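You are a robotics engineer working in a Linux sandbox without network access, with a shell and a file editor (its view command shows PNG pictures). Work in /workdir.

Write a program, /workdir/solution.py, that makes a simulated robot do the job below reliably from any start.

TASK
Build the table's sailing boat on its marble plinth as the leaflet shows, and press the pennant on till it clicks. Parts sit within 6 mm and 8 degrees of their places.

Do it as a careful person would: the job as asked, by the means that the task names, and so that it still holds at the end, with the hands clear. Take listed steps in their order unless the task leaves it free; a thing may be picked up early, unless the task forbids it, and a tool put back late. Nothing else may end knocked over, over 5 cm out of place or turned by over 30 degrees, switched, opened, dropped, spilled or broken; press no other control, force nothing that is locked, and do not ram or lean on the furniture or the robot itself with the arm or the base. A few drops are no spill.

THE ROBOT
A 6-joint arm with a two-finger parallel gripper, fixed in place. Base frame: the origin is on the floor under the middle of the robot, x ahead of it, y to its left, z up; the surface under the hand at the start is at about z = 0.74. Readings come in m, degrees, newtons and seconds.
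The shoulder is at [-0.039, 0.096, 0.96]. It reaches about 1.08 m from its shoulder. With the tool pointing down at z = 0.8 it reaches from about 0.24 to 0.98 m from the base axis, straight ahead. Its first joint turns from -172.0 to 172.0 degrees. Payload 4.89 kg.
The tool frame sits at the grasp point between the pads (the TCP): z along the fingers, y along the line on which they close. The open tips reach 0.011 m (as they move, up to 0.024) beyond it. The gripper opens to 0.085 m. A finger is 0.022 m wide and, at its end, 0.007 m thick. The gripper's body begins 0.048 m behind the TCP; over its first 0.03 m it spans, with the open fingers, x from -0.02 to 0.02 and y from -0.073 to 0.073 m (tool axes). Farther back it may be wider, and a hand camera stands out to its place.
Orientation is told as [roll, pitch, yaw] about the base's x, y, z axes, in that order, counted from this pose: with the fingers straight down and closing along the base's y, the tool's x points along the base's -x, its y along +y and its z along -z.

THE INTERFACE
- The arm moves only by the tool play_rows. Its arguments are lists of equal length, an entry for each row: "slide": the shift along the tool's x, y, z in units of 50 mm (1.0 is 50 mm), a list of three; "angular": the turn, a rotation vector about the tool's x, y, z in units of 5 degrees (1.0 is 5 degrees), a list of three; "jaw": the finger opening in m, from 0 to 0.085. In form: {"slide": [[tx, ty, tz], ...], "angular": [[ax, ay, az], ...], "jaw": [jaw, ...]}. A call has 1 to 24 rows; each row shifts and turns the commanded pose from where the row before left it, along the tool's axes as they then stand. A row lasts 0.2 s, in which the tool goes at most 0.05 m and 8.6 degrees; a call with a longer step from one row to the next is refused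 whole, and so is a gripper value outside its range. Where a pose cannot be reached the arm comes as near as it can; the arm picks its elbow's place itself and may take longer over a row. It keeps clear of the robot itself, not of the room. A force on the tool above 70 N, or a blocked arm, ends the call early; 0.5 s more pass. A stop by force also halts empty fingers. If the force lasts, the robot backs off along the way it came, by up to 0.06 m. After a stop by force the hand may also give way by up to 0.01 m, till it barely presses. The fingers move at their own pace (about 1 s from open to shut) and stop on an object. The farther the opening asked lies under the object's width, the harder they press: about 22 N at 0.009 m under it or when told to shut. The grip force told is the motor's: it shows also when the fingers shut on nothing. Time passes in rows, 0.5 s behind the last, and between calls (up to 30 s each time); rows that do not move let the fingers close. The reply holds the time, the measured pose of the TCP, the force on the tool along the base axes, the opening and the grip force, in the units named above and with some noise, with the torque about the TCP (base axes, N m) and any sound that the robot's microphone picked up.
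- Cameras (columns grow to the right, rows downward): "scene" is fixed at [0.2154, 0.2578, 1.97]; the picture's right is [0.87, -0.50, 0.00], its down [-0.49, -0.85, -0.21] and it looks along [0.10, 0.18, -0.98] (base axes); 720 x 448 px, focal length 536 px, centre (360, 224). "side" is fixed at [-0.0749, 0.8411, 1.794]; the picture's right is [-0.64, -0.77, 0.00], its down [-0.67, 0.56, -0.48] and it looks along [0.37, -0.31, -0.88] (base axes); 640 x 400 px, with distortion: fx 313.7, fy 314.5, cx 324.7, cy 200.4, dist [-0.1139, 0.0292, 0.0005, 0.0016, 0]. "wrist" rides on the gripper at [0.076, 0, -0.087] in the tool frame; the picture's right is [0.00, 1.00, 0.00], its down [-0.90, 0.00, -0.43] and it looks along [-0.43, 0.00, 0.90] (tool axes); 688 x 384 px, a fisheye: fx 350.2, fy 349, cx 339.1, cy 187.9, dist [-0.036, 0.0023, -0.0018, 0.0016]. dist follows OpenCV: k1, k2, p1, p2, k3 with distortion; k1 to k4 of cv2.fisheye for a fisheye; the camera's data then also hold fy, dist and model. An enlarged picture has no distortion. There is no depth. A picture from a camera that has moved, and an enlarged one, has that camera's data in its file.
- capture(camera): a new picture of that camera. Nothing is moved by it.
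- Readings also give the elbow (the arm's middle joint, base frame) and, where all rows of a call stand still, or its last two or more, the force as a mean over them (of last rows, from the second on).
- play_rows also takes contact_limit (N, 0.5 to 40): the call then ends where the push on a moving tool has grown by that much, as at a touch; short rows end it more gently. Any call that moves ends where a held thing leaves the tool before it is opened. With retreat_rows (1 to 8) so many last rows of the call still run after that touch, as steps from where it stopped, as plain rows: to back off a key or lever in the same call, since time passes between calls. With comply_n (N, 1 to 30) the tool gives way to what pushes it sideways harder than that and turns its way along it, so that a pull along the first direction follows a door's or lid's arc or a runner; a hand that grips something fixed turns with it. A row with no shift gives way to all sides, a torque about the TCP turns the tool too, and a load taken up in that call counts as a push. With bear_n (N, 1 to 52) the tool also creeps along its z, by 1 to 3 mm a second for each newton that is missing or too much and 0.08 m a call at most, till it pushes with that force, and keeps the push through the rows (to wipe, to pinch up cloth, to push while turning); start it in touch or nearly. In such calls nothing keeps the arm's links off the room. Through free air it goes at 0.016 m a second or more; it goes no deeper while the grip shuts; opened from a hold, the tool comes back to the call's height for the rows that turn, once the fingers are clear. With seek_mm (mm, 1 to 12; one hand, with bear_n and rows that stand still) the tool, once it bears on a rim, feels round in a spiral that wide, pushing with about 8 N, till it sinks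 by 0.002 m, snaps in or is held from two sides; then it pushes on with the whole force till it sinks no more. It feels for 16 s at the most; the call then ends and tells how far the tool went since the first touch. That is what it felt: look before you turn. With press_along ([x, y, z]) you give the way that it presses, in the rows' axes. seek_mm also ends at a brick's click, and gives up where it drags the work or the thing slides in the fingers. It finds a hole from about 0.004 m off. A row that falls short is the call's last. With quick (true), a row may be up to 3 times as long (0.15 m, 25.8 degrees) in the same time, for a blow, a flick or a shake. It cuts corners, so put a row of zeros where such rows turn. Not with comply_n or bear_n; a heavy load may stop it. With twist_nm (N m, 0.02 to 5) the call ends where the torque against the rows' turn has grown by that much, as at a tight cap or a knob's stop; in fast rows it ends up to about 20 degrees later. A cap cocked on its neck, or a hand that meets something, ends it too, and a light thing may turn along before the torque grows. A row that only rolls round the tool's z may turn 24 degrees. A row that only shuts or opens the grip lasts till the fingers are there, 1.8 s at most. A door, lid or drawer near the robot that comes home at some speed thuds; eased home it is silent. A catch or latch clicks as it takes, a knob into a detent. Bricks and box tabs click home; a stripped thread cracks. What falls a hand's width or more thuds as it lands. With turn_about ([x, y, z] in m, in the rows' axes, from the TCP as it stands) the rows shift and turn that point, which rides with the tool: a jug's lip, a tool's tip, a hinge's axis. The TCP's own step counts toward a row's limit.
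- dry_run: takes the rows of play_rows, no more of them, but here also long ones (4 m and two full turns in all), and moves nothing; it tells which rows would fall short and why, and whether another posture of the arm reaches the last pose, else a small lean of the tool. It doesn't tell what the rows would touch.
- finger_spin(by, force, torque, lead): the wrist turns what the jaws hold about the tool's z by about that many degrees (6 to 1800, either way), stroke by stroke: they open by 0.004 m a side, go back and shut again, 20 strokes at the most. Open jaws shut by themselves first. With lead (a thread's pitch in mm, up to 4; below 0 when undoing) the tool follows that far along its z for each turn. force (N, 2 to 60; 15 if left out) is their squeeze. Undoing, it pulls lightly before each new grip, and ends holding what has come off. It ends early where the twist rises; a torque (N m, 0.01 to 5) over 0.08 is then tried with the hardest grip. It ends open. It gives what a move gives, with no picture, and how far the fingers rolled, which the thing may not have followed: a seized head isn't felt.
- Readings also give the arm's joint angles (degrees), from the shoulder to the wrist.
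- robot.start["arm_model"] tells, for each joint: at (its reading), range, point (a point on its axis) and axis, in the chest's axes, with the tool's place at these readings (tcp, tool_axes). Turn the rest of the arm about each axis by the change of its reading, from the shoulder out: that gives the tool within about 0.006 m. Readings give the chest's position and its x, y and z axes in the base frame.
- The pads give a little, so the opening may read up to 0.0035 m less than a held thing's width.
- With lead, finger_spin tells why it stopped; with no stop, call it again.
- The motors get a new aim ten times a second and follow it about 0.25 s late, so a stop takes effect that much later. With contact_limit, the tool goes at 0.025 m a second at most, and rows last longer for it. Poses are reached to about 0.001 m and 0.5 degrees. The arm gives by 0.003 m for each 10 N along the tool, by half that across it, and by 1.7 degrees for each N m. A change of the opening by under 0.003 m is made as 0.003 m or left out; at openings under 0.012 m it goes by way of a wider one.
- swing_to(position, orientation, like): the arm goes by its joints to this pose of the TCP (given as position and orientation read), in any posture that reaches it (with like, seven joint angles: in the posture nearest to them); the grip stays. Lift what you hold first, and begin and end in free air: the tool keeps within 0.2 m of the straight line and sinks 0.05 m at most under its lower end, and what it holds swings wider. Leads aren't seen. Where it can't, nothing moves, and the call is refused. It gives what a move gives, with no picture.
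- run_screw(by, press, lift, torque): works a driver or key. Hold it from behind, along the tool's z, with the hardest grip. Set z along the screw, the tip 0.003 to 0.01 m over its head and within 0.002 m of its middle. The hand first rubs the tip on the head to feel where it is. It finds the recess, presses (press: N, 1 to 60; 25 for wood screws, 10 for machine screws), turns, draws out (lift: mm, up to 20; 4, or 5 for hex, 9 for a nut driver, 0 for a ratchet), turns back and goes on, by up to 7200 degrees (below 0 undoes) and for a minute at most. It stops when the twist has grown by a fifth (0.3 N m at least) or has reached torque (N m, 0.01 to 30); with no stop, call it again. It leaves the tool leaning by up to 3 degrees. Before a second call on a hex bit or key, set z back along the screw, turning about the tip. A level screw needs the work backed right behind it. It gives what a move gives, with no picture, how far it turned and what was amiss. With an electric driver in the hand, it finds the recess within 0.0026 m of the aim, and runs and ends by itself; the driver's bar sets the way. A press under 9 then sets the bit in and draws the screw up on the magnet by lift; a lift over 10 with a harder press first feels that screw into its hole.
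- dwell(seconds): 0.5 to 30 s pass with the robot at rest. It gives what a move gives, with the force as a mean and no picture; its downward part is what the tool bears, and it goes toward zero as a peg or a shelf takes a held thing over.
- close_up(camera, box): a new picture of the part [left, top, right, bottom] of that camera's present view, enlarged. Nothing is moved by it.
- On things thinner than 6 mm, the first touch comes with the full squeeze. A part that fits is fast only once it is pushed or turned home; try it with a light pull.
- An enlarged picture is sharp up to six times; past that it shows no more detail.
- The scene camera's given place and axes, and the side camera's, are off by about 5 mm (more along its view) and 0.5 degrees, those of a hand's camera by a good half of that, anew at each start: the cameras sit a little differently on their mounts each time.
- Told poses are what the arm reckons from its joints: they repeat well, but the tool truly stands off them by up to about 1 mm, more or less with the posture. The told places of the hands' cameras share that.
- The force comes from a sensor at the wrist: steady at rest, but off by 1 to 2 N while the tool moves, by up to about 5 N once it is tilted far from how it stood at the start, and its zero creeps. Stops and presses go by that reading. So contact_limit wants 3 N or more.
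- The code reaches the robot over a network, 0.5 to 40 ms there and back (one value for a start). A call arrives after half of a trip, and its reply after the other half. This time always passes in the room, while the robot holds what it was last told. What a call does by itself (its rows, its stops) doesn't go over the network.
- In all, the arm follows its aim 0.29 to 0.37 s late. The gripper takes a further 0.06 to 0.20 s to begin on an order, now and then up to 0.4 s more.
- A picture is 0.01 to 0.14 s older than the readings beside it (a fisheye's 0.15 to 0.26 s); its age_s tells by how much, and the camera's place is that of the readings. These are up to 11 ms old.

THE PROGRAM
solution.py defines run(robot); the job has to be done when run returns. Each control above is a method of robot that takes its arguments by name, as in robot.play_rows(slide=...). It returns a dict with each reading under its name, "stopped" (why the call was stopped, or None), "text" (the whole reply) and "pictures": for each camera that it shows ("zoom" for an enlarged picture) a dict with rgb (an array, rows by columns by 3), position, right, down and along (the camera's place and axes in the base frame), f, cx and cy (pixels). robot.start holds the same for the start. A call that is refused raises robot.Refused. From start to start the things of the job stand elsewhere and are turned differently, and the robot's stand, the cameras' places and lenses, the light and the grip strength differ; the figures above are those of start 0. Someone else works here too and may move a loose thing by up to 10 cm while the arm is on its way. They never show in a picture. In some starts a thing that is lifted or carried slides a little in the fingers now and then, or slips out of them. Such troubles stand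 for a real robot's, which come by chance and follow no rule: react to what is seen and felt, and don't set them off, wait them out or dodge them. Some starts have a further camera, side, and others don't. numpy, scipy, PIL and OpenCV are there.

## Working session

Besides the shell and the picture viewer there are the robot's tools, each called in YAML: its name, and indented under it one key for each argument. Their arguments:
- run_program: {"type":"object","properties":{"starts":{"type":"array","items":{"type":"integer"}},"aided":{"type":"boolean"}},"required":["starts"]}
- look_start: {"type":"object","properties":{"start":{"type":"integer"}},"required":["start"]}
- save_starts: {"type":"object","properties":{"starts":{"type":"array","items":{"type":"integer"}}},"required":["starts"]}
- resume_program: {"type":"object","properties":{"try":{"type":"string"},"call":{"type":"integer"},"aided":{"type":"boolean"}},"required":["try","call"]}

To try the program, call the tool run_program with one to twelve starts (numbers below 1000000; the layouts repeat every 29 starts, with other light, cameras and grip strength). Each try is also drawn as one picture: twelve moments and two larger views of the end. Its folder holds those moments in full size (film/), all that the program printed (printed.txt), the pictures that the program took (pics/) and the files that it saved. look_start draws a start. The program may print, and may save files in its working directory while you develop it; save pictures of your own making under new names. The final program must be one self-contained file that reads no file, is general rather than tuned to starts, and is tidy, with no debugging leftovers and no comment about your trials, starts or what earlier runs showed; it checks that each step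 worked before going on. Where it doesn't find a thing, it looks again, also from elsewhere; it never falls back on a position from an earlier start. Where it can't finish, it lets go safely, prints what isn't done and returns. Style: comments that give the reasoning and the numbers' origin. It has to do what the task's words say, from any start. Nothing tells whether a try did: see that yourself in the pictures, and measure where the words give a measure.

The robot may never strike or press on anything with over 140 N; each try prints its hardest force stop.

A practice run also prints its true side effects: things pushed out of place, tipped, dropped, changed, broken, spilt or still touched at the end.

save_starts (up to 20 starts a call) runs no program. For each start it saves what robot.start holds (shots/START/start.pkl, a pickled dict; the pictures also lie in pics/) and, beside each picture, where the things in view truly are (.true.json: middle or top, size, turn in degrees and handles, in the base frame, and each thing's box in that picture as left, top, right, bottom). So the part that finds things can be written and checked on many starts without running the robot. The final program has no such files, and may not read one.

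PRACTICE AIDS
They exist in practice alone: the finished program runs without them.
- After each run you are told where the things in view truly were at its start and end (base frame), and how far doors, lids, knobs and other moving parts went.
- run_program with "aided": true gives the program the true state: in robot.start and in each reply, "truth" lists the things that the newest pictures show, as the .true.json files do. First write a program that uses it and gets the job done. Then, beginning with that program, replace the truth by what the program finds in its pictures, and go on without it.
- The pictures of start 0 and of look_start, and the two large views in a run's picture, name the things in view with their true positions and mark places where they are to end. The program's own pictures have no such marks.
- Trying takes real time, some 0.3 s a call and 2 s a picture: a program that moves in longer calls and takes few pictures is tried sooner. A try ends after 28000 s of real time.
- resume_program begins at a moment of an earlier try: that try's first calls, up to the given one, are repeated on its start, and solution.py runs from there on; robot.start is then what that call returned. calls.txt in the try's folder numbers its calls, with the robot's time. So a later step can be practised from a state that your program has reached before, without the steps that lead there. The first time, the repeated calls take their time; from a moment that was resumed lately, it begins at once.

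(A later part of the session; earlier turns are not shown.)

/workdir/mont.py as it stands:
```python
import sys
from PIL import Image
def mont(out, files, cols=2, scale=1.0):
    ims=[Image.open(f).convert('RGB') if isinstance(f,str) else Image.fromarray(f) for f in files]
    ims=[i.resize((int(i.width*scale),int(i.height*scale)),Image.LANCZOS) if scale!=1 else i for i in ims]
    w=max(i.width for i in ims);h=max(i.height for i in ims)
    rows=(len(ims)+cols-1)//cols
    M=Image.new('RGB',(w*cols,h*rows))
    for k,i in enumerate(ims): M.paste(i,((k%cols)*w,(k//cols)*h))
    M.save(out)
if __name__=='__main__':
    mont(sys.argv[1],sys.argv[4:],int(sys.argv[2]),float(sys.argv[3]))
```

View /workdir/v/a.png

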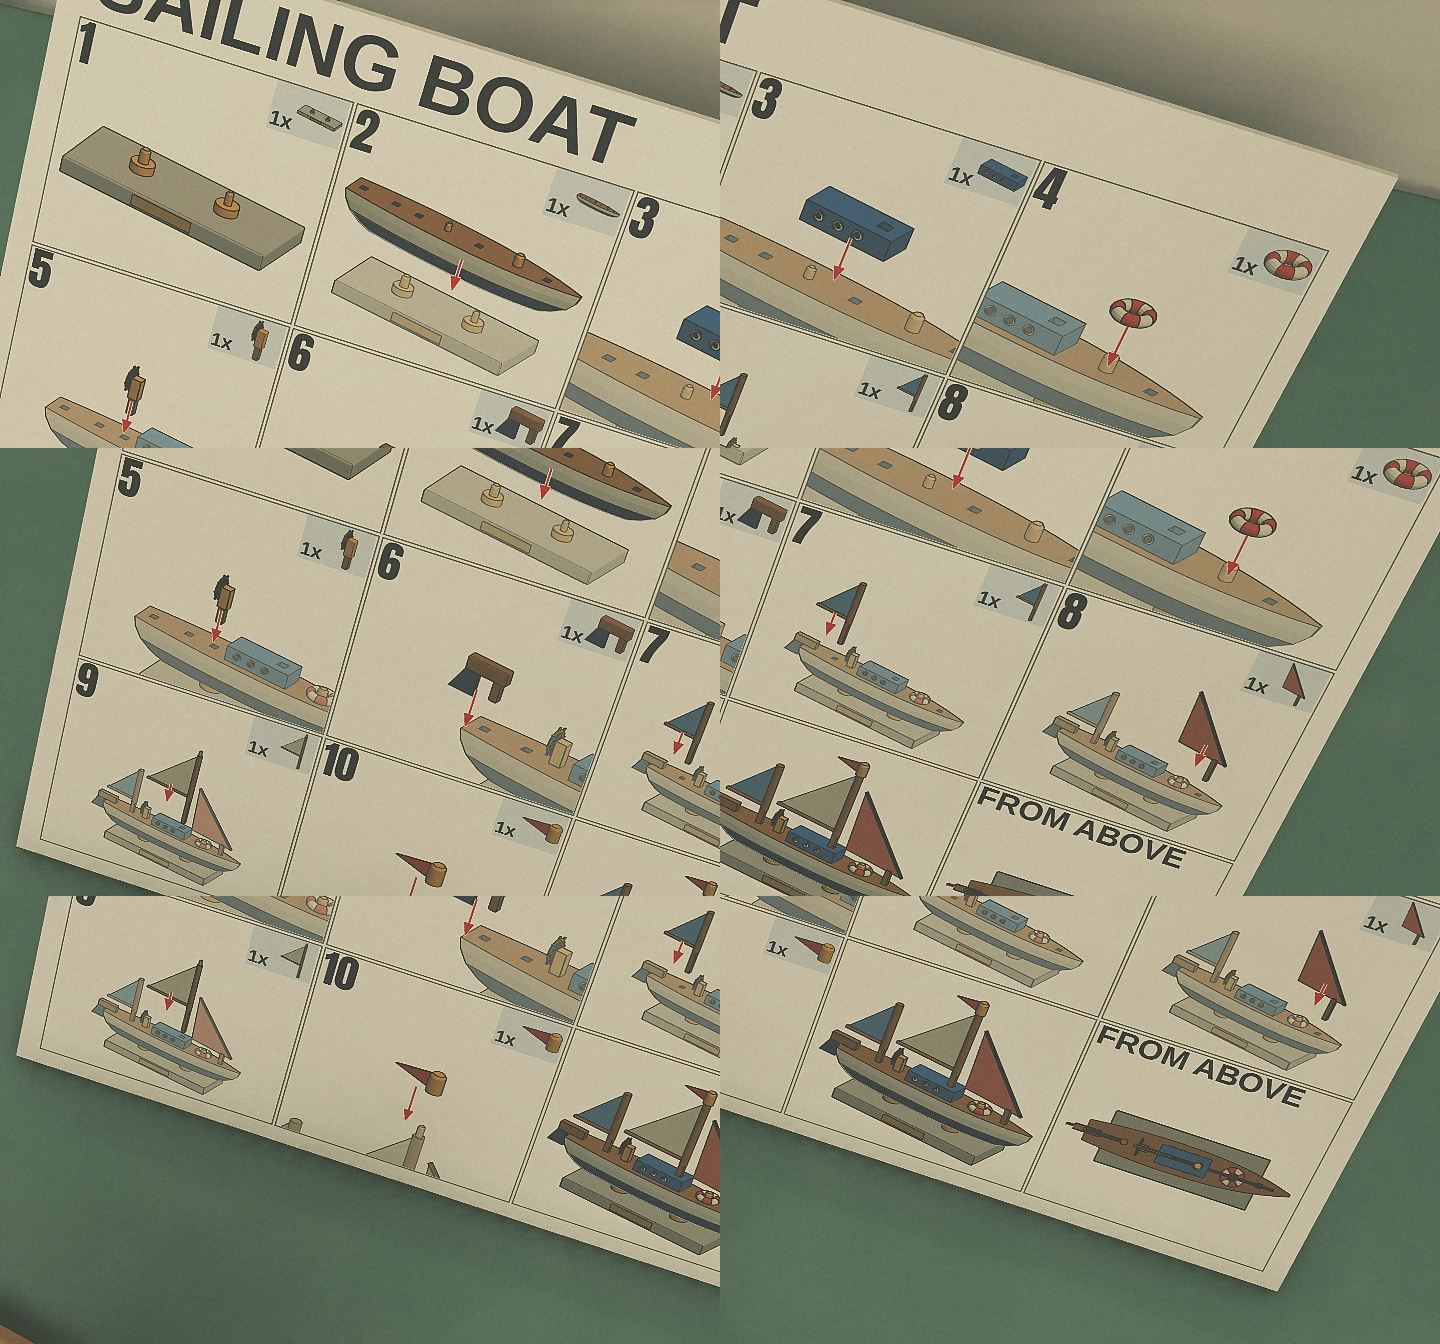

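View /workdir/v/b.png

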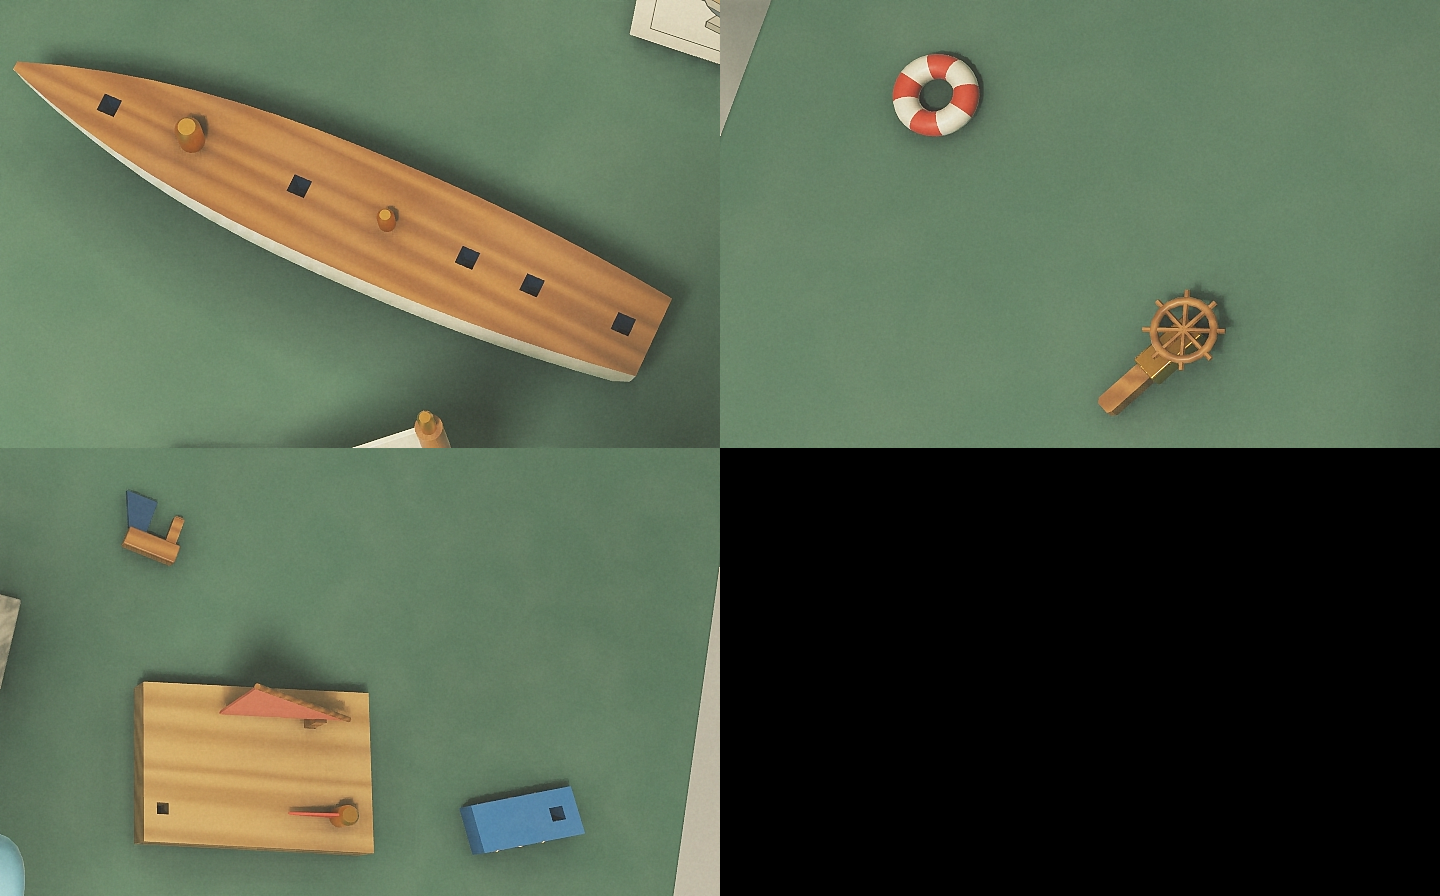

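```bash
cd /workdir; python3 mont.py v/a.png 3 0.85 $(for i in 1 2 3 4 5 6 7 8 9; do echo shots/$i/pics/000_scene.png; done); python3 mont.py v/b.png 3 0.85 $(for i in 10 11 12 13 14 15 16 17 18 19; do echo shots/$i/pics/000_scene.png; done)
python3 - <<'E'
import json,pickle,glob,numpy as np
for i in range(20):
    s=pickle.load(open(f'shots/{i}/start.pkl','rb'))
    print(i,s['position'],s['orientation'],s['joint angles'],s['chest position'],list(s['pictures']), s['arm_model']['point'][0:2])
    for c,p in s['pictures'].items():
        print('    ',c,p['rgb'].shape,np.round(p['position'],2),np.round(p['along'],2),p['f'],p.get('model'))
E
```

```text
0 [0.2682, 0.409, 1.0085] [0.0, 0.0, 0.0] [46.1, -4.0, 0.0, 113.9, 109.9, 90.0, 46.0] [-0.0001, -0.0001, 0.9599] ['scene', 'wrist', 'side'] [[0.06, 0.0, 0.0], [-0.0394, 0.0957, 0.0]]
     scene (448, 720, 3) [0.22 0.26 1.97] [ 0.1   0.18 -0.98] 535.7 None
     wrist (384, 688, 3) [0.19 0.41 1.09] [ 0.43 -0.   -0.9 ] 350.2 fisheye
     side (400, 640, 3) [-0.07  0.84  1.79] [ 0.37 -0.31 -0.88] 313.7 radial
1 [0.3295, 0.4295, 1.0385] [0.0, 0.0, 0.0] [42.6, 1.5, 0.0, 103.9, 105.4, 90.0, 42.5] [0.0001, -0.0001, 0.9599] ['scene', 'wrist', 'side'] [[0.06, 0.0, 0.0], [-0.0333, 0.1016, 0.0]]
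     scene (448, 720, 3) [0.3  0.36 1.83] [ 0.25  0.14 -0.96] 557.8 None
     wrist (384, 688, 3) [0.25 0.43 1.12] [ 0.43  0.   -0.9 ] 350.2 fisheye
     side (400, 640, 3) [ 0.65 -0.12  1.64] [-0.11  0.6  -0.79] 369.5 radial
2 [0.5896, 0.1368, 1.0496] [0.0, 0.1, -0.1] [0.3, 6.7, 0.0, 96.6, 103.2, 90.0, 0.4] [-0.0001, 0.0001, 0.96] ['scene', 'wrist', 'side'] [[0.06, 0.0, 0.0], [0.0593, 0.138, 0.0]]
     scene (448, 720, 3) [0.12 0.52 1.94] [ 0.18 -0.07 -0.98] 409.6 None
     wrist (384, 688, 3) [0.51 0.14 1.14] [ 0.43  0.   -0.9 ] 350.2 fisheye
     side (400, 640, 3) [-0.78  0.65  1.69] [ 0.79 -0.1  -0.6 ] 489.4 radial
3 [0.209, 0.5628, 1.0273] [0.0, 0.0, 0.0] [61.9, 12.1, 0.0, 93.6, 105.8, 90.0, 61.9] [-0.0001, 0.0001, 0.96] ['scene', 'wrist', 'side'] [[0.06, 0.0, 0.0], [-0.0617, 0.065, 0.0]]
     scene (448, 720, 3) [0.4  0.51 1.81] [-0.03  0.12 -0.99] 429.4 None
     wrist (384, 688, 3) [0.13 0.56 1.11] [ 0.43  0.   -0.9 ] 350.2 fisheye
     side (400, 640, 3) [1.44 0.02 2.07] [-0.6   0.37 -0.71] 489.4 radial
4 [0.4891, 0.2734, 1.027] [0.0, 0.0, 0.0] [17.2, 2.2, 0.0, 105.0, 107.2, 90.0, 17.2] [0.0001, -0.0, 0.9601] ['scene', 'wrist', 'side'] [[0.06, 0.0, 0.0], [0.0191, 0.1318, 0.0]]
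     scene (448, 720, 3) [0.52 0.57 1.99] [-0.11 -0.11 -0.99] 415.2 None
     wrist (384, 688, 3) [0.41 0.27 1.11] [ 0.43  0.   -0.9 ] 350.2 fisheye
     side (400, 640, 3) [-0.19  1.1   1.57] [ 0.51 -0.53 -0.68] 378.2 radial
5 [0.557, 0.0627, 1.0041] [0.0, 0.0, 0.0] [-8.3, 2.2, 0.0, 108.5, 110.7, 90.0, -8.4] [-0.0001, 0.0, 0.9599] ['scene', 'wrist', 'side'] [[0.06, 0.0, 0.0], [0.08, 0.1365, 0.0]]
     scene (448, 720, 3) [0.33 0.27 1.84] [ 0.1   0.07 -0.99] 475.9 None
     wrist (384, 688, 3) [0.48 0.06 1.09] [ 0.43  0.   -0.9 ] 350.2 fisheye
     side (400, 640, 3) [-0.08  0.8   1.54] [ 0.59 -0.37 -0.72] 380.1 radial
6 [0.4428, -0.1086, 1.0089] [0.0, 0.0, 0.0] [-35.5, -13.3, 0.0, 121.5, 108.3, 90.0, -35.5] [0.0001, 0.0002, 0.9599] ['scene', 'wrist', 'side'] [[0.06, 0.0, 0.0], [0.1402, 0.1123, 0.0]]
     scene (448, 720, 3) [ 0.39 -0.49  1.74] [ 0.26  0.17 -0.95] 435.5 None
     wrist (384, 688, 3) [ 0.37 -0.11  1.09] [ 0.43 -0.   -0.9 ] 350.2 fisheye
     side (400, 640, 3) [-0.07 -1.02  1.63] [ 0.55  0.58 -0.6 ] 489.4 radial
7 [0.3728, 0.2361, 1.0112] [0.0, 0.0, 0.0] [17.1, -14.4, 0.0, 121.9, 107.6, 90.0, 17.0] [-0.0, -0.0001, 0.9601] ['scene', 'wrist', 'side'] [[0.06, 0.0, 0.0], [0.0195, 0.1319, 0.0]]
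     scene (448, 720, 3) [0.51 0.27 1.73] [-0.05  0.27 -0.96] 386.6 None
     wrist (384, 688, 3) [0.3  0.24 1.1 ] [ 0.43  0.   -0.9 ] 350.2 fisheye
     side (400, 640, 3) [-0.1   0.54  1.55] [ 0.67 -0.   -0.74] 447.5 radial
8 [0.3189, 0.5012, 1.0918] [0.0, 0.0, 0.0] [48.9, 8.0, 0.0, 88.9, 96.9, 90.0, 48.9] [-0.0001, -0.0, 0.96] ['scene', 'wrist', 'side'] [[0.06, 0.0, 0.0], [-0.044, 0.0907, 0.0]]
     scene (448, 720, 3) [0.54 0.92 2.14] [-0.18 -0.28 -0.94] 615.4 None
     wrist (384, 688, 3) [0.24 0.5  1.18] [ 0.43  0.   -0.9 ] 350.2 fisheye
     side (400, 640, 3) [ 0.6  -0.13  1.51] [-0.29  0.62 -0.73] 415.2 radial
9 [0.3893, 0.2445, 1.0287] [0.0, 0.0, 0.0] [17.5, -12.2, 0.0, 117.7, 105.5, 89.9, 17.5] [-0.0002, -0.0001, 0.96] ['scene', 'wrist', 'side'] [[0.06, 0.0, 0.0], [0.0185, 0.1316, 0.0]]
     scene (448, 720, 3) [0.34 0.22 1.85] [ 0.12  0.18 -0.98] 532.9 None
     wrist (384, 688, 3) [0.31 0.25 1.11] [ 0.43  0.   -0.9 ] 350.2 fisheye
     side (400, 640, 3) [-0.18  0.84  1.46] [ 0.61 -0.44 -0.66] 392.8 radial
10 [0.2347, 0.4857, 1.0682] [0.1, 0.0, -0.1] [55.2, 1.8, 0.0, 99.1, 101.0, 90.0, 55.2] [-0.0, 0.0, 0.9599] ['scene', 'wrist', 'side'] [[0.06, 0.0, 0.0], [-0.0533, 0.0789, 0.0]]
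     scene (448, 720, 3) [0.5  0.17 1.79] [-0.06  0.24 -0.97] 449.8 None
     wrist (384, 688, 3) [0.16 0.49 1.15] [ 0.43 -0.   -0.9 ] 350.2 fisheye
     side (400, 640, 3) [ 0.63 -0.43  1.81] [-0.19  0.64 -0.75] 489.4 radial
11 [0.5241, 0.226, 1.0173] [0.0, 0.0, 0.0] [10.9, 3.6, 0.0, 105.0, 108.6, 90.0, 10.9] [-0.0001, -0.0001, 0.9602] ['scene', 'wrist', 'side'] [[0.06, 0.0, 0.0], [0.0339, 0.1355, 0.0]]
     scene (448, 720, 3) [0.41 0.59 1.87] [-0.05 -0.05 -1.  ] 487.0 None
     wrist (384, 688, 3) [0.45 0.23 1.1 ] [ 0.43 -0.   -0.9 ] 350.2 fisheye
     side (400, 640, 3) [1.41 0.2  1.56] [-0.77  0.27 -0.57] 489.4 radial
12 [0.556, -0.07, 1.0653] [0.0, 0.0, -0.1] [-23.6, -0.3, 0.0, 101.7, 101.5, 90.0, -23.5] [0.0, -0.0, 0.9601] ['scene', 'wrist', 'side'] [[0.06, 0.0, 0.0], [0.1151, 0.1265, 0.0]]
     scene (448, 720, 3) [0.22 0.48 1.82] [ 0.28 -0.1  -0.96] 387.7 None
     wrist (384, 688, 3) [ 0.48 -0.07  1.15] [ 0.43  0.   -0.9 ] 350.2 fisheye
     side (400, 640, 3) [ 0.96 -0.35  1.45] [-0.36  0.67 -0.66] 343.7 radial
13 [0.3992, 0.4809, 1.0106] [0.0, 0.0, 0.1] [41.6, 13.6, 0.0, 94.3, 107.9, 90.0, 41.5] [0.0, -0.0001, 0.9601] ['scene', 'wrist', 'side'] [[0.06, 0.0, 0.0], [-0.0316, 0.1032, 0.0]]
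     scene (448, 720, 3) [0.39 0.14 1.81] [ 0.28  0.03 -0.96] 516.9 None
     wrist (384, 688, 3) [0.32 0.48 1.1 ] [ 0.43  0.   -0.9 ] 350.2 fisheye
     side (400, 640, 3) [ 0.35 -0.52  1.46] [ 0.35  0.62 -0.71] 372.8 radial
14 [0.5596, 0.0308, 1.0713] [0.0, 0.1, 0.0] [-12.0, -0.4, 0.0, 100.9, 100.5, 90.0, -12.0] [0.0002, 0.0001, 0.96] ['scene', 'wrist', 'side'] [[0.06, 0.0, 0.0], [0.0887, 0.135, 0.0]]
     scene (448, 720, 3) [0.49 0.14 1.79] [-0.12  0.39 -0.91] 517.6 None
     wrist (384, 688, 3) [0.48 0.03 1.16] [ 0.43  0.   -0.9 ] 350.2 fisheye
     side (400, 640, 3) [-0.15  0.72  1.62] [ 0.56 -0.2  -0.8 ] 347.9 radial
15 [0.0519, 0.6333, 1.0184] [0.0, 0.0, 0.0] [78.5, 19.3, 0.0, 85.6, 104.9, 90.0, 78.5] [0.0, 0.0001, 0.96] ['scene', 'wrist', 'side'] [[0.06, 0.0, 0.0], [-0.0752, 0.0275, 0.0]]
     scene (448, 720, 3) [0.13 0.48 1.85] [ 0.16  0.02 -0.99] 461.7 None
     wrist (384, 688, 3) [-0.02  0.63  1.1 ] [ 0.43  0.   -0.9 ] 350.2 fisheye
     side (400, 640, 3) [ 0.39 -0.24  1.96] [ 0.01  0.55 -0.83] 462.6 radial
16 [0.4337, -0.4526, 1.0485] [0.0, 0.0, 0.0] [-63.6, 12.0, 0.0, 90.5, 102.6, 90.0, -63.6] [-0.0, -0.0001, 0.9601] ['scene', 'wrist', 'side'] [[0.06, 0.0, 0.0], [0.1837, 0.0613, 0.0]]
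     scene (448, 720, 3) [ 0.46 -0.06  1.8 ] [ 0.11 -0.23 -0.97] 413.2 None
     wrist (384, 688, 3) [ 0.36 -0.45  1.13] [ 0.43  0.   -0.9 ] 350.2 fisheye
     side (400, 640, 3) [0.89 0.29 1.54] [-0.29 -0.67 -0.69] 468.5 radial
17 [0.406, 0.4636, 1.0498] [0.0, 0.0, 0.0] [39.9, 10.9, 0.0, 91.7, 102.6, 90.0, 39.8] [0.0001, 0.0, 0.9601] ['scene', 'wrist', 'side'] [[0.06, 0.0, 0.0], [-0.0284, 0.1059, 0.0]]
     scene (448, 720, 3) [0.38 0.32 1.91] [ 0.04  0.18 -0.98] 428.8 None
     wrist (384, 688, 3) [0.33 0.46 1.14] [ 0.43  0.   -0.9 ] 350.2 fisheye
     side (400, 640, 3) [-0.24  0.79  1.61] [ 0.6  -0.19 -0.78] 367.8 radial
18 [0.2961, 0.3264, 1.0647] [0.1, 0.0, 0.0] [34.7, -14.6, 0.0, 114.1, 99.6, 89.9, 34.7] [0.0002, -0.0002, 0.96] ['scene', 'wrist', 'side'] [[0.06, 0.0, 0.0], [-0.0185, 0.1135, 0.0]]
     scene (448, 720, 3) [0.45 0.41 1.89] [ 0.06  0.12 -0.99] 444.3 None
     wrist (384, 688, 3) [0.22 0.33 1.15] [ 0.43  0.   -0.9 ] 350.2 fisheye
     side (400, 640, 3) [-0.1   0.7   1.66] [ 0.54 -0.13 -0.83] 352.3 radial
19 [0.1987, 0.4125, 1.0616] [0.1, -0.2, -0.1] [53.5, -9.7, 0.0, 110.8, 101.3, 90.1, 53.6] [-0.0001, -0.0001, 0.9598] ['scene', 'wrist', 'side'] [[0.06, 0.0, 0.0], [-0.051, 0.082, 0.0]]
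     scene (448, 720, 3) [0.56 0.07 2.12] [-0.1   0.33 -0.94] 511.9 None
     wrist (384, 688, 3) [0.12 0.41 1.15] [ 0.43  0.   -0.9 ] 350.2 fisheye
     side (400, 640, 3) [ 0.98 -0.07  1.38] [-0.6   0.55 -0.59] 407.9 radial
```

View /workdir/v/a.png

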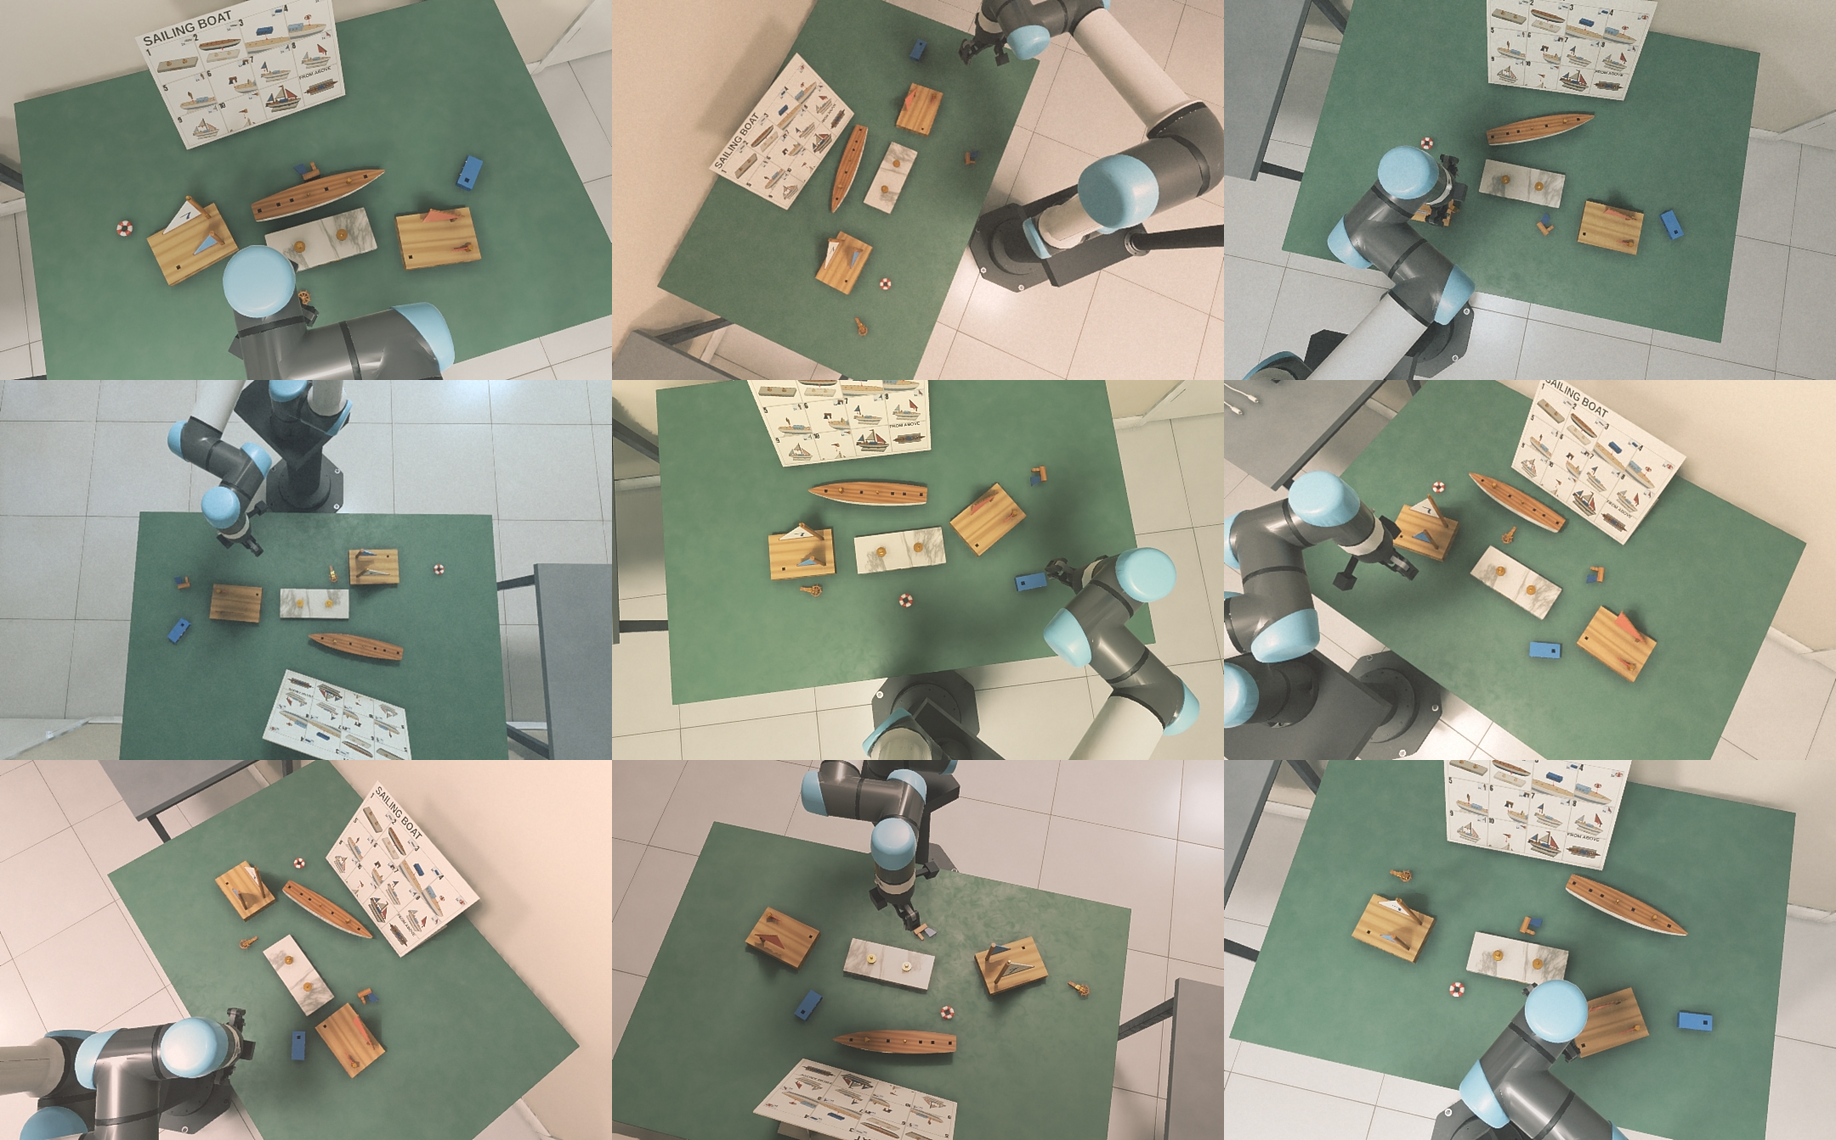

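View /workdir/v/b.png

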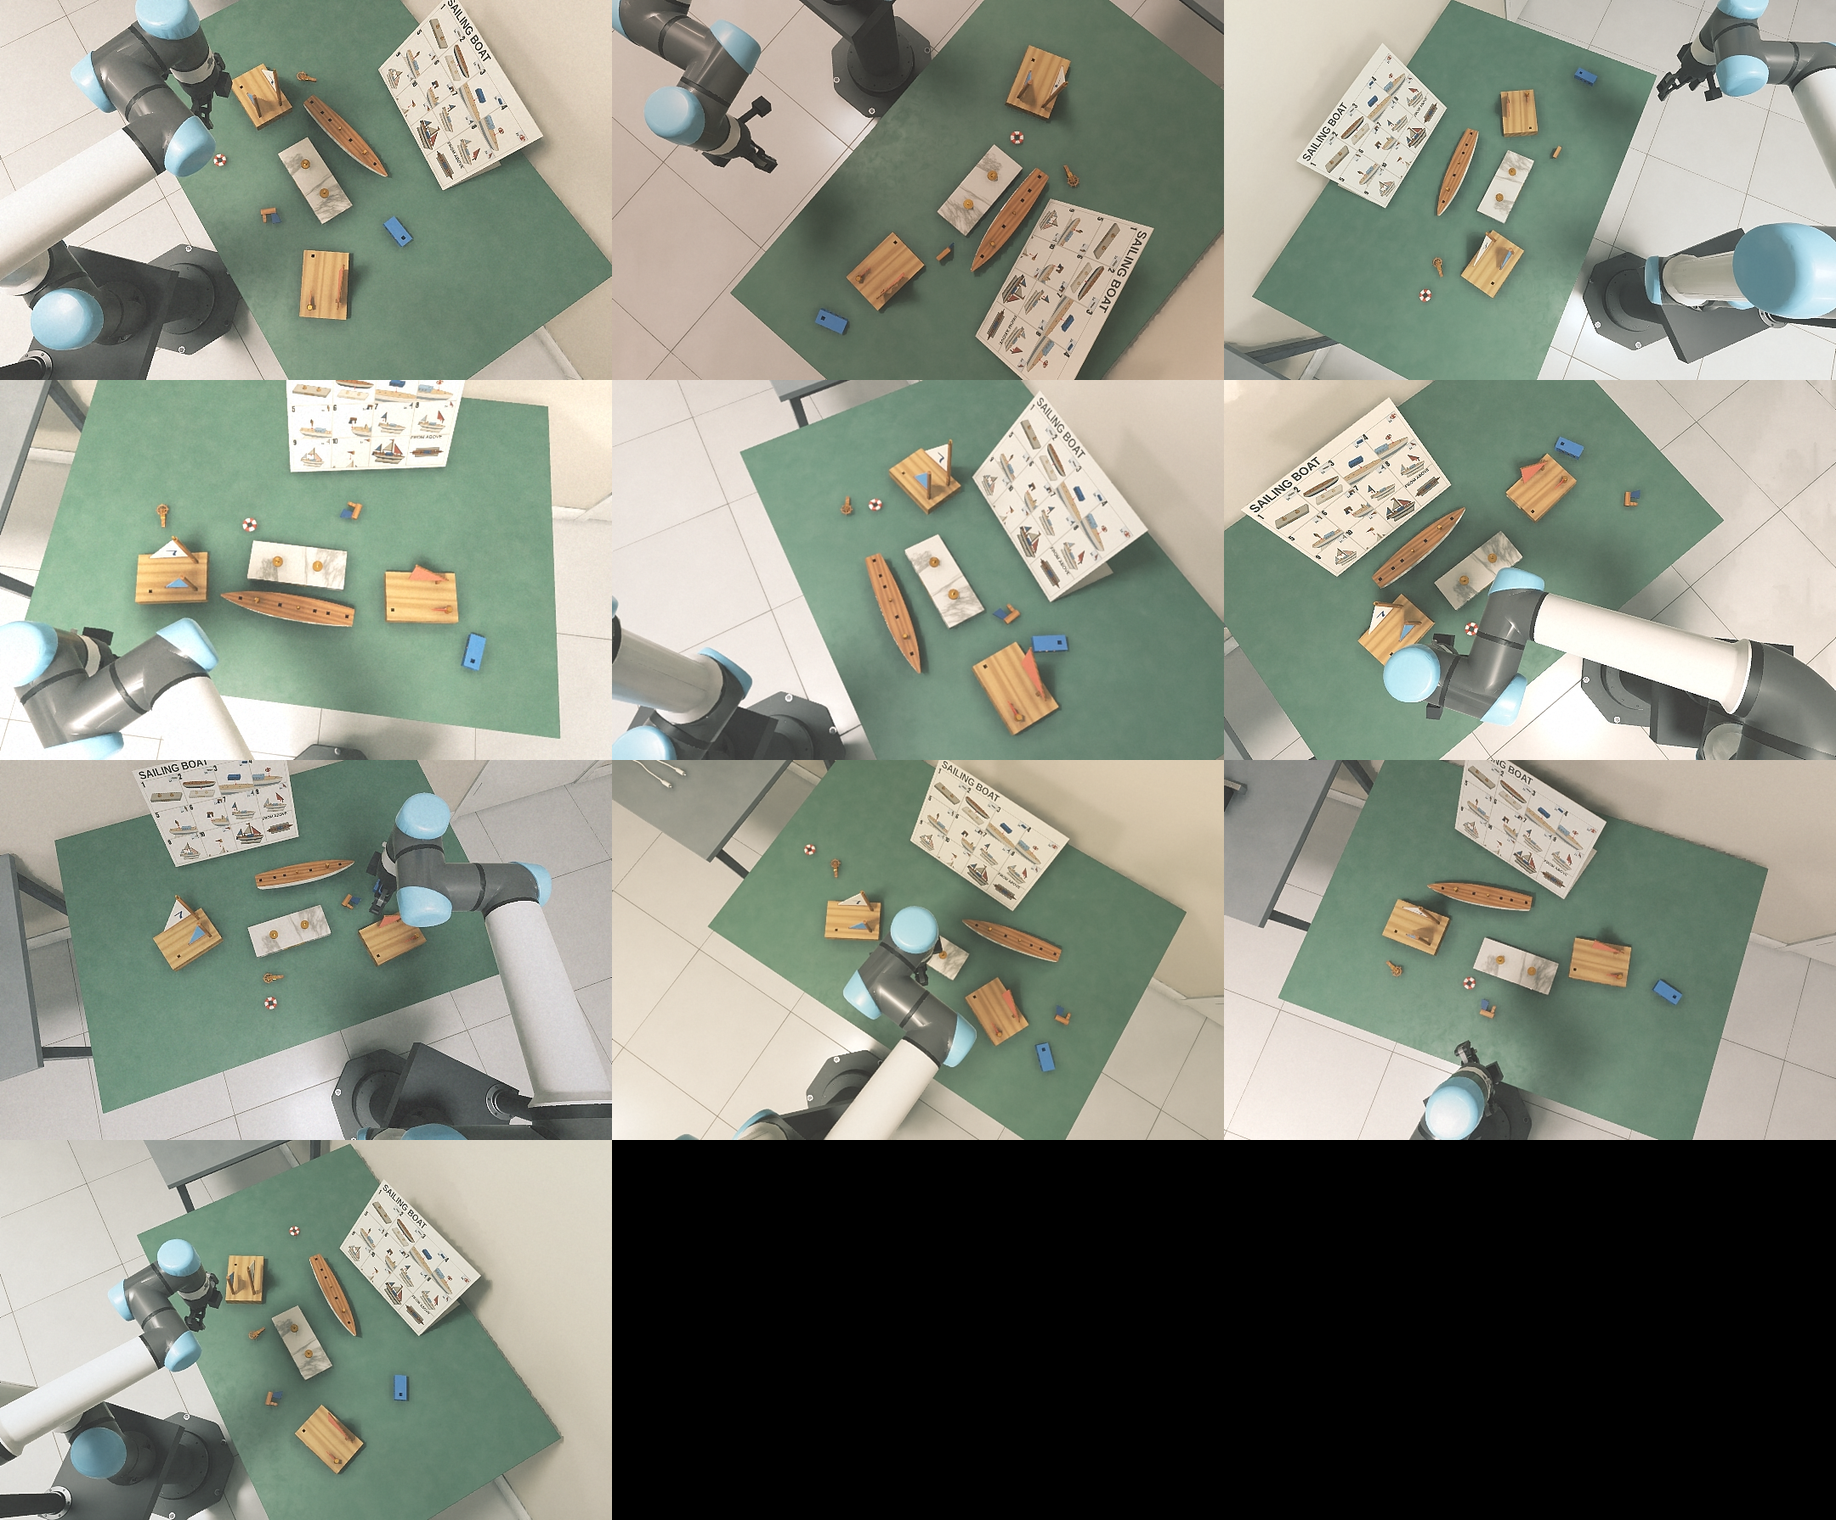

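```bash
cd /workdir; python3 - <<'E'
import json,pickle,glob,numpy as np
T={}
for i in range(20):
    d={}
    for c in ('scene','side','wrist'):
        for t in json.load(open(f'shots/{i}/pics/000_{c}.true.json'))['things']:
            d.setdefault(t['name'],t)
    T[i]=d
names=sorted({n for d in T.values() for n in d})
print(names)
for n in ['marble plinth','boat hull','steering wheel','boat rudder','blue cabin','red lifebuoy']:
    print(n)
    for i in range(20):
        t=T[i].get(n)
        if t:
            c=t['centre']; print('  ',i,c,t['yaw'],t['tilt'],t['foot_top_z'],'r=%.2f az=%.0f'%(np.hypot(c[0]-.06,c[1]),np.degrees(np.arctan2(c[1],c[0]-.06))), [k for k in t if k not in('name','centre','size','yaw','tilt','foot_top_z','box')] or '')
for n in names:
    print(n,{tuple(d[n]['size']) for d in T.values() if n in d})
    print('   r range',[round(f(np.hypot(d[n]['centre'][0]-.06,d[n]['centre'][1]) for d in T.values() if n in d),2) for f in (min,max)], 'yaw rel plinth',[int((d[n]['yaw']-d['marble plinth']['yaw']+180)%360-180) for d in T.values() if n in d])
E
```

```text
['blue cabin', 'blue mizzen sail', 'boat hull', 'boat rudder', 'fittings block', 'marble plinth', 'orange jib sail', 'red lifebuoy', 'red pennant', 'sail block', 'steering wheel', 'white main sail']
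marble plinth
   0 [0.428, 0.428, 0.763] -45.0 0 [0.74, 0.786] r=0.56 az=49 
   1 [0.499, 0.428, 0.763] -45.0 0 [0.74, 0.786] r=0.61 az=44 
   3 [0.35, 0.655, 0.763] 0.0 0 [0.74, 0.786] r=0.72 az=66 
   4 [0.463, 0.534, 0.763] -45.0 0 [0.74, 0.786] r=0.67 az=53 
   6 [0.605, -0.3, 0.763] -90.0 0 [0.74, 0.786] r=0.62 az=-29 
   7 [0.463, 0.463, 0.763] -45.0 0 [0.74, 0.786] r=0.61 az=49 
   8 [0.357, 0.499, 0.763] -45.0 0 [0.74, 0.786] r=0.58 az=59 
   9 [0.428, 0.428, 0.763] -45.0 0 [0.74, 0.786] r=0.56 az=49 
   10 [0.463, 0.463, 0.763] -45.0 0 [0.74, 0.786] r=0.61 az=49 
   15 [0.286, 0.64, 0.763] -45.0 0 [0.74, 0.786] r=0.68 az=71 
   16 [0.64, -0.357, 0.763] -135.0 0 [0.74, 0.786] r=0.68 az=-32 
   17 [0.463, 0.534, 0.763] -45.0 0 [0.74, 0.786] r=0.67 az=53 
   18 [0.463, 0.534, 0.763] -45.0 0 [0.74, 0.786] r=0.67 az=53 
   19 [0.428, 0.499, 0.763] -45.0 0 [0.74, 0.786] r=0.62 az=54 
boat hull
   0 [0.327, 0.724, 0.771] 126.0 0 [0.74, 0.802] r=0.77 az=70 
   1 [0.595, 0.483, 0.771] -43.0 0 [0.74, 0.802] r=0.72 az=42 
   2 [0.504, 0.626, 0.771] 142.0 0 [0.74, 0.802] r=0.77 az=55 
   3 [0.371, 0.826, 0.771] 24.0 0 [0.74, 0.802] r=0.88 az=69 
   4 [0.464, 0.728, 0.771] -55.0 0 [0.74, 0.802] r=0.83 az=61 
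   5 [0.495, 0.59, 0.771] 125.0 0 [0.74, 0.802] r=0.73 az=54 
   6 [0.805, -0.164, 0.771] 91.0 0 [0.74, 0.802] r=0.76 az=-12 
   7 [0.519, 0.674, 0.771] -23.0 0 [0.74, 0.802] r=0.82 az=56 
   8 [0.458, 0.696, 0.771] -34.0 0 [0.74, 0.802] r=0.80 az=60 
   9 [0.727, 0.389, 0.771] -59.0 0 [0.74, 0.802] r=0.77 az=30 
   10 [0.524, 0.6, 0.771] -34.0 0 [0.74, 0.802] r=0.76 az=52 
   11 [0.271, 0.76, 0.771] 4.0 0 [0.74, 0.802] r=0.79 az=74 
   12 [0.666, 0.569, 0.771] 142.0 0 [0.74, 0.802] r=0.83 az=43 
   13 [0.591, 0.212, 0.771] 87.0 0 [0.74, 0.802] r=0.57 az=22 
   14 [0.34, 0.442, 0.771] -51.0 0 [0.74, 0.802] r=0.52 az=58 
   15 [0.336, 0.804, 0.771] -42.0 0 [0.74, 0.802] r=0.85 az=71 
   16 [0.678, -0.548, 0.771] -141.0 0 [0.74, 0.802] r=0.83 az=-42 
   17 [0.715, 0.504, 0.771] 147.0 0 [0.74, 0.802] r=0.83 az=38 
   18 [0.454, 0.776, 0.771] 145.0 0 [0.74, 0.802] r=0.87 az=63 
   19 [0.487, 0.682, 0.771] -49.0 0 [0.74, 0.802] r=0.80 az=58 
steering wheel
   0 [0.055, 0.67, 0.748] 14.0 90 [0.74, 0.756] r=0.67 az=90 
   1 [0.354, 0.399, 0.748] 8.0 90 [0.74, 0.756] r=0.50 az=54 
   2 [0.0, 0.766, 0.748] -171.0 90 [0.74, 0.756] r=0.77 az=94 
   3 [0.174, 0.539, 0.771] 67.0 13 [0.737, 0.805] r=0.55 az=78 
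   4 [0.343, 0.504, 0.748] 60.0 90 [0.74, 0.756] r=0.58 az=61 
   5 [0.195, 0.552, 0.748] -60.0 90 [0.74, 0.756] r=0.57 az=76 
   6 [0.714, -0.207, 0.748] -179.0 90 [0.74, 0.756] r=0.69 az=-18 
   7 [0.291, 0.537, 0.748] -138.0 90 [0.74, 0.756] r=0.58 az=67 
   8 [-0.053, 0.832, 0.748] 115.0 90 [0.74, 0.756] r=0.84 az=98 
   9 [0.294, 0.788, 0.748] -53.0 90 [0.74, 0.756] r=0.82 az=73 
   10 [0.365, 0.774, 0.748] 179.0 90 [0.74, 0.756] r=0.83 az=68 
   11 [0.062, 0.817, 0.748] 64.0 90 [0.74, 0.756] r=0.82 az=90 
   12 [0.39, 0.717, 0.748] -1.0 90 [0.74, 0.756] r=0.79 az=65 
   13 [0.797, 0.566, 0.748] 14.0 90 [0.74, 0.756] r=0.93 az=38 
   14 [0.11, 0.706, 0.748] -73.0 90 [0.74, 0.756] r=0.71 az=86 
   15 [0.072, 0.604, 0.748] 129.0 90 [0.74, 0.756] r=0.60 az=89 
   16 [0.617, -0.204, 0.748] 34.0 90 [0.74, 0.756] r=0.59 az=-20 
   17 [0.215, 0.864, 0.748] 82.0 90 [0.74, 0.756] r=0.88 az=80 
   18 [0.124, 0.687, 0.748] -67.0 90 [0.74, 0.756] r=0.69 az=85 
   19 [0.277, 0.487, 0.748] -126.0 90 [0.74, 0.756] r=0.53 az=66 
boat rudder
   0 [0.67, 0.378, 0.746] -53.0 90 [0.74, 0.752] r=0.72 az=32 
   1 [0.636, 0.54, 0.746] -39.0 90 [0.74, 0.752] r=0.79 az=43 
   2 [0.392, 0.204, 0.746] 153.0 90 [0.74, 0.752] r=0.39 az=32 
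   3 [0.441, 0.551, 0.746] -42.0 90 [0.74, 0.752] r=0.67 az=55 
   4 [0.748, 0.149, 0.746] 147.0 90 [0.74, 0.752] r=0.70 az=12 
   5 [0.831, 0.253, 0.746] 42.0 90 [0.74, 0.752] r=0.81 az=18 
   6 [0.743, -0.477, 0.746] 20.0 90 [0.74, 0.752] r=0.83 az=-35 
   7 [0.684, 0.435, 0.746] -147.0 90 [0.74, 0.752] r=0.76 az=35 
   8 [0.219, 0.467, 0.746] 4.0 90 [0.74, 0.752] r=0.49 az=71 
   9 [0.507, 0.489, 0.746] -145.0 90 [0.74, 0.752] r=0.66 az=48 
   10 [0.368, 0.334, 0.746] -159.0 90 [0.74, 0.752] r=0.45 az=47 
   11 [0.434, 0.69, 0.761] -7.0 12 [0.734, 0.788] r=0.78 az=62 
   12 [0.621, 0.217, 0.761] 130.0 12 [0.734, 0.788] r=0.60 az=21 
   13 [0.871, 0.08, 0.746] -16.0 90 [0.74, 0.752] r=0.81 az=6 
   14 [0.603, 0.529, 0.746] 54.0 90 [0.74, 0.752] r=0.76 az=44 
   15 [0.548, 0.219, 0.746] 179.0 90 [0.74, 0.752] r=0.53 az=24 
   16 [0.508, -0.536, 0.746] 81.0 90 [0.74, 0.752] r=0.70 az=-50 
   17 [0.82, 0.238, 0.746] -40.0 90 [0.74, 0.752] r=0.80 az=17 
   18 [0.33, 0.456, 0.746] -46.0 90 [0.74, 0.752] r=0.53 az=59 
   19 [0.399, 0.298, 0.746] -87.0 90 [0.74, 0.752] r=0.45 az=41 
blue cabin
   0 [0.787, 0.045, 0.75] -19.0 0 [0.74, 0.76] r=0.73 az=4 
   1 [0.818, 0.195, 0.75] -177.0 0 [0.74, 0.76] r=0.78 az=14 
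   2 [0.855, 0.225, 0.75] -46.0 0 [0.74, 0.76] r=0.83 az=16 
   3 [0.803, 0.624, 0.75] -55.0 0 [0.74, 0.76] r=0.97 az=40 
   4 [0.865, 0.27, 0.75] -171.0 0 [0.74, 0.76] r=0.85 az=19 
   5 [0.576, 0.096, 0.75] 139.0 0 [0.74, 0.76] r=0.52 az=11 
   6 [0.489, -0.467, 0.75] -62.0 0 [0.74, 0.76] r=0.63 az=-47 
   7 [0.503, 0.257, 0.75] 99.0 0 [0.74, 0.76] r=0.51 az=30 
   8 [0.605, 0.484, 0.75] 27.0 0 [0.74, 0.76] r=0.73 az=42 
   9 [0.706, 0.069, 0.75] -39.0 0 [0.74, 0.76] r=0.65 az=6 
   10 [0.718, 0.371, 0.75] -40.0 0 [0.74, 0.76] r=0.76 az=29 
   11 [0.772, 0.579, 0.75] -73.0 0 [0.74, 0.76] r=0.92 az=39 
   12 [0.875, -0.001, 0.75] 39.0 0 [0.74, 0.76] r=0.82 az=-0 
   13 [0.542, -0.244, 0.75] 168.0 0 [0.74, 0.76] r=0.54 az=-27 
   14 [0.717, 0.485, 0.75] 20.0 0 [0.74, 0.76] r=0.82 az=36 
   15 [0.682, 0.417, 0.75] 71.0 0 [0.74, 0.76] r=0.75 az=34 
   16 [0.442, -0.639, 0.75] -92.0 0 [0.74, 0.76] r=0.74 az=-59 
   17 [0.733, 0.128, 0.75] 90.0 0 [0.74, 0.76] r=0.69 az=11 
   18 [0.839, 0.268, 0.75] -60.0 0 [0.74, 0.76] r=0.82 az=19 
   19 [0.773, 0.444, 0.75] -77.0 0 [0.74, 0.76] r=0.84 az=32 
red lifebuoy
   0 [0.023, 0.821, 0.745] -62.0 0 [0.74, 0.751] r=0.82 az=93 
   1 [0.307, 0.844, 0.745] 47.0 0 [0.74, 0.751] r=0.88 az=74 
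   2 [0.095, 0.646, 0.745] 3.0 0 [0.74, 0.751] r=0.65 az=87 
   3 [0.043, 0.718, 0.745] -152.0 0 [0.74, 0.751] r=0.72 az=91 
   4 [0.06, 0.758, 0.745] -61.0 0 [0.74, 0.751] r=0.76 az=90 
   5 [0.331, 0.332, 0.745] 89.0 0 [0.74, 0.751] r=0.43 az=51 
   6 [0.73, 0.065, 0.745] 98.0 0 [0.74, 0.751] r=0.67 az=6 
   7 [0.396, 0.844, 0.745] 16.0 0 [0.74, 0.751] r=0.91 az=68 
   8 [0.293, 0.699, 0.745] -166.0 0 [0.74, 0.751] r=0.74 az=72 
   9 [0.263, 0.449, 0.745] 162.0 0 [0.74, 0.751] r=0.49 az=66 
   10 [0.182, 0.46, 0.745] 142.0 0 [0.74, 0.751] r=0.48 az=75 
   11 [0.073, 0.641, 0.745] 155.0 0 [0.74, 0.751] r=0.64 az=89 
   12 [0.322, 0.781, 0.745] 133.0 0 [0.74, 0.751] r=0.82 az=71 
   13 [0.801, 0.338, 0.745] 53.0 0 [0.74, 0.751] r=0.81 az=25 
   14 [0.184, 0.734, 0.745] -19.0 0 [0.74, 0.751] r=0.74 az=80 
   15 [0.12, 0.641, 0.745] -80.0 0 [0.74, 0.751] r=0.64 az=85 
   16 [0.589, -0.133, 0.745] 62.0 0 [0.74, 0.751] r=0.55 az=-14 
   17 [0.14, 0.95, 0.745] -60.0 0 [0.74, 0.751] r=0.95 az=85 
   18 [0.314, 0.548, 0.745] -128.0 0 [0.74, 0.751] r=0.60 az=65 
   19 [0.278, 0.901, 0.745] 9.0 0 [0.74, 0.751] r=0.93 az=76 
blue cabin {(0.078, 0.036, 0.02)}Traceback (most recent call last):
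  File "<stdin>", line 19, in <module>
KeyError: 'marble plinth'
```

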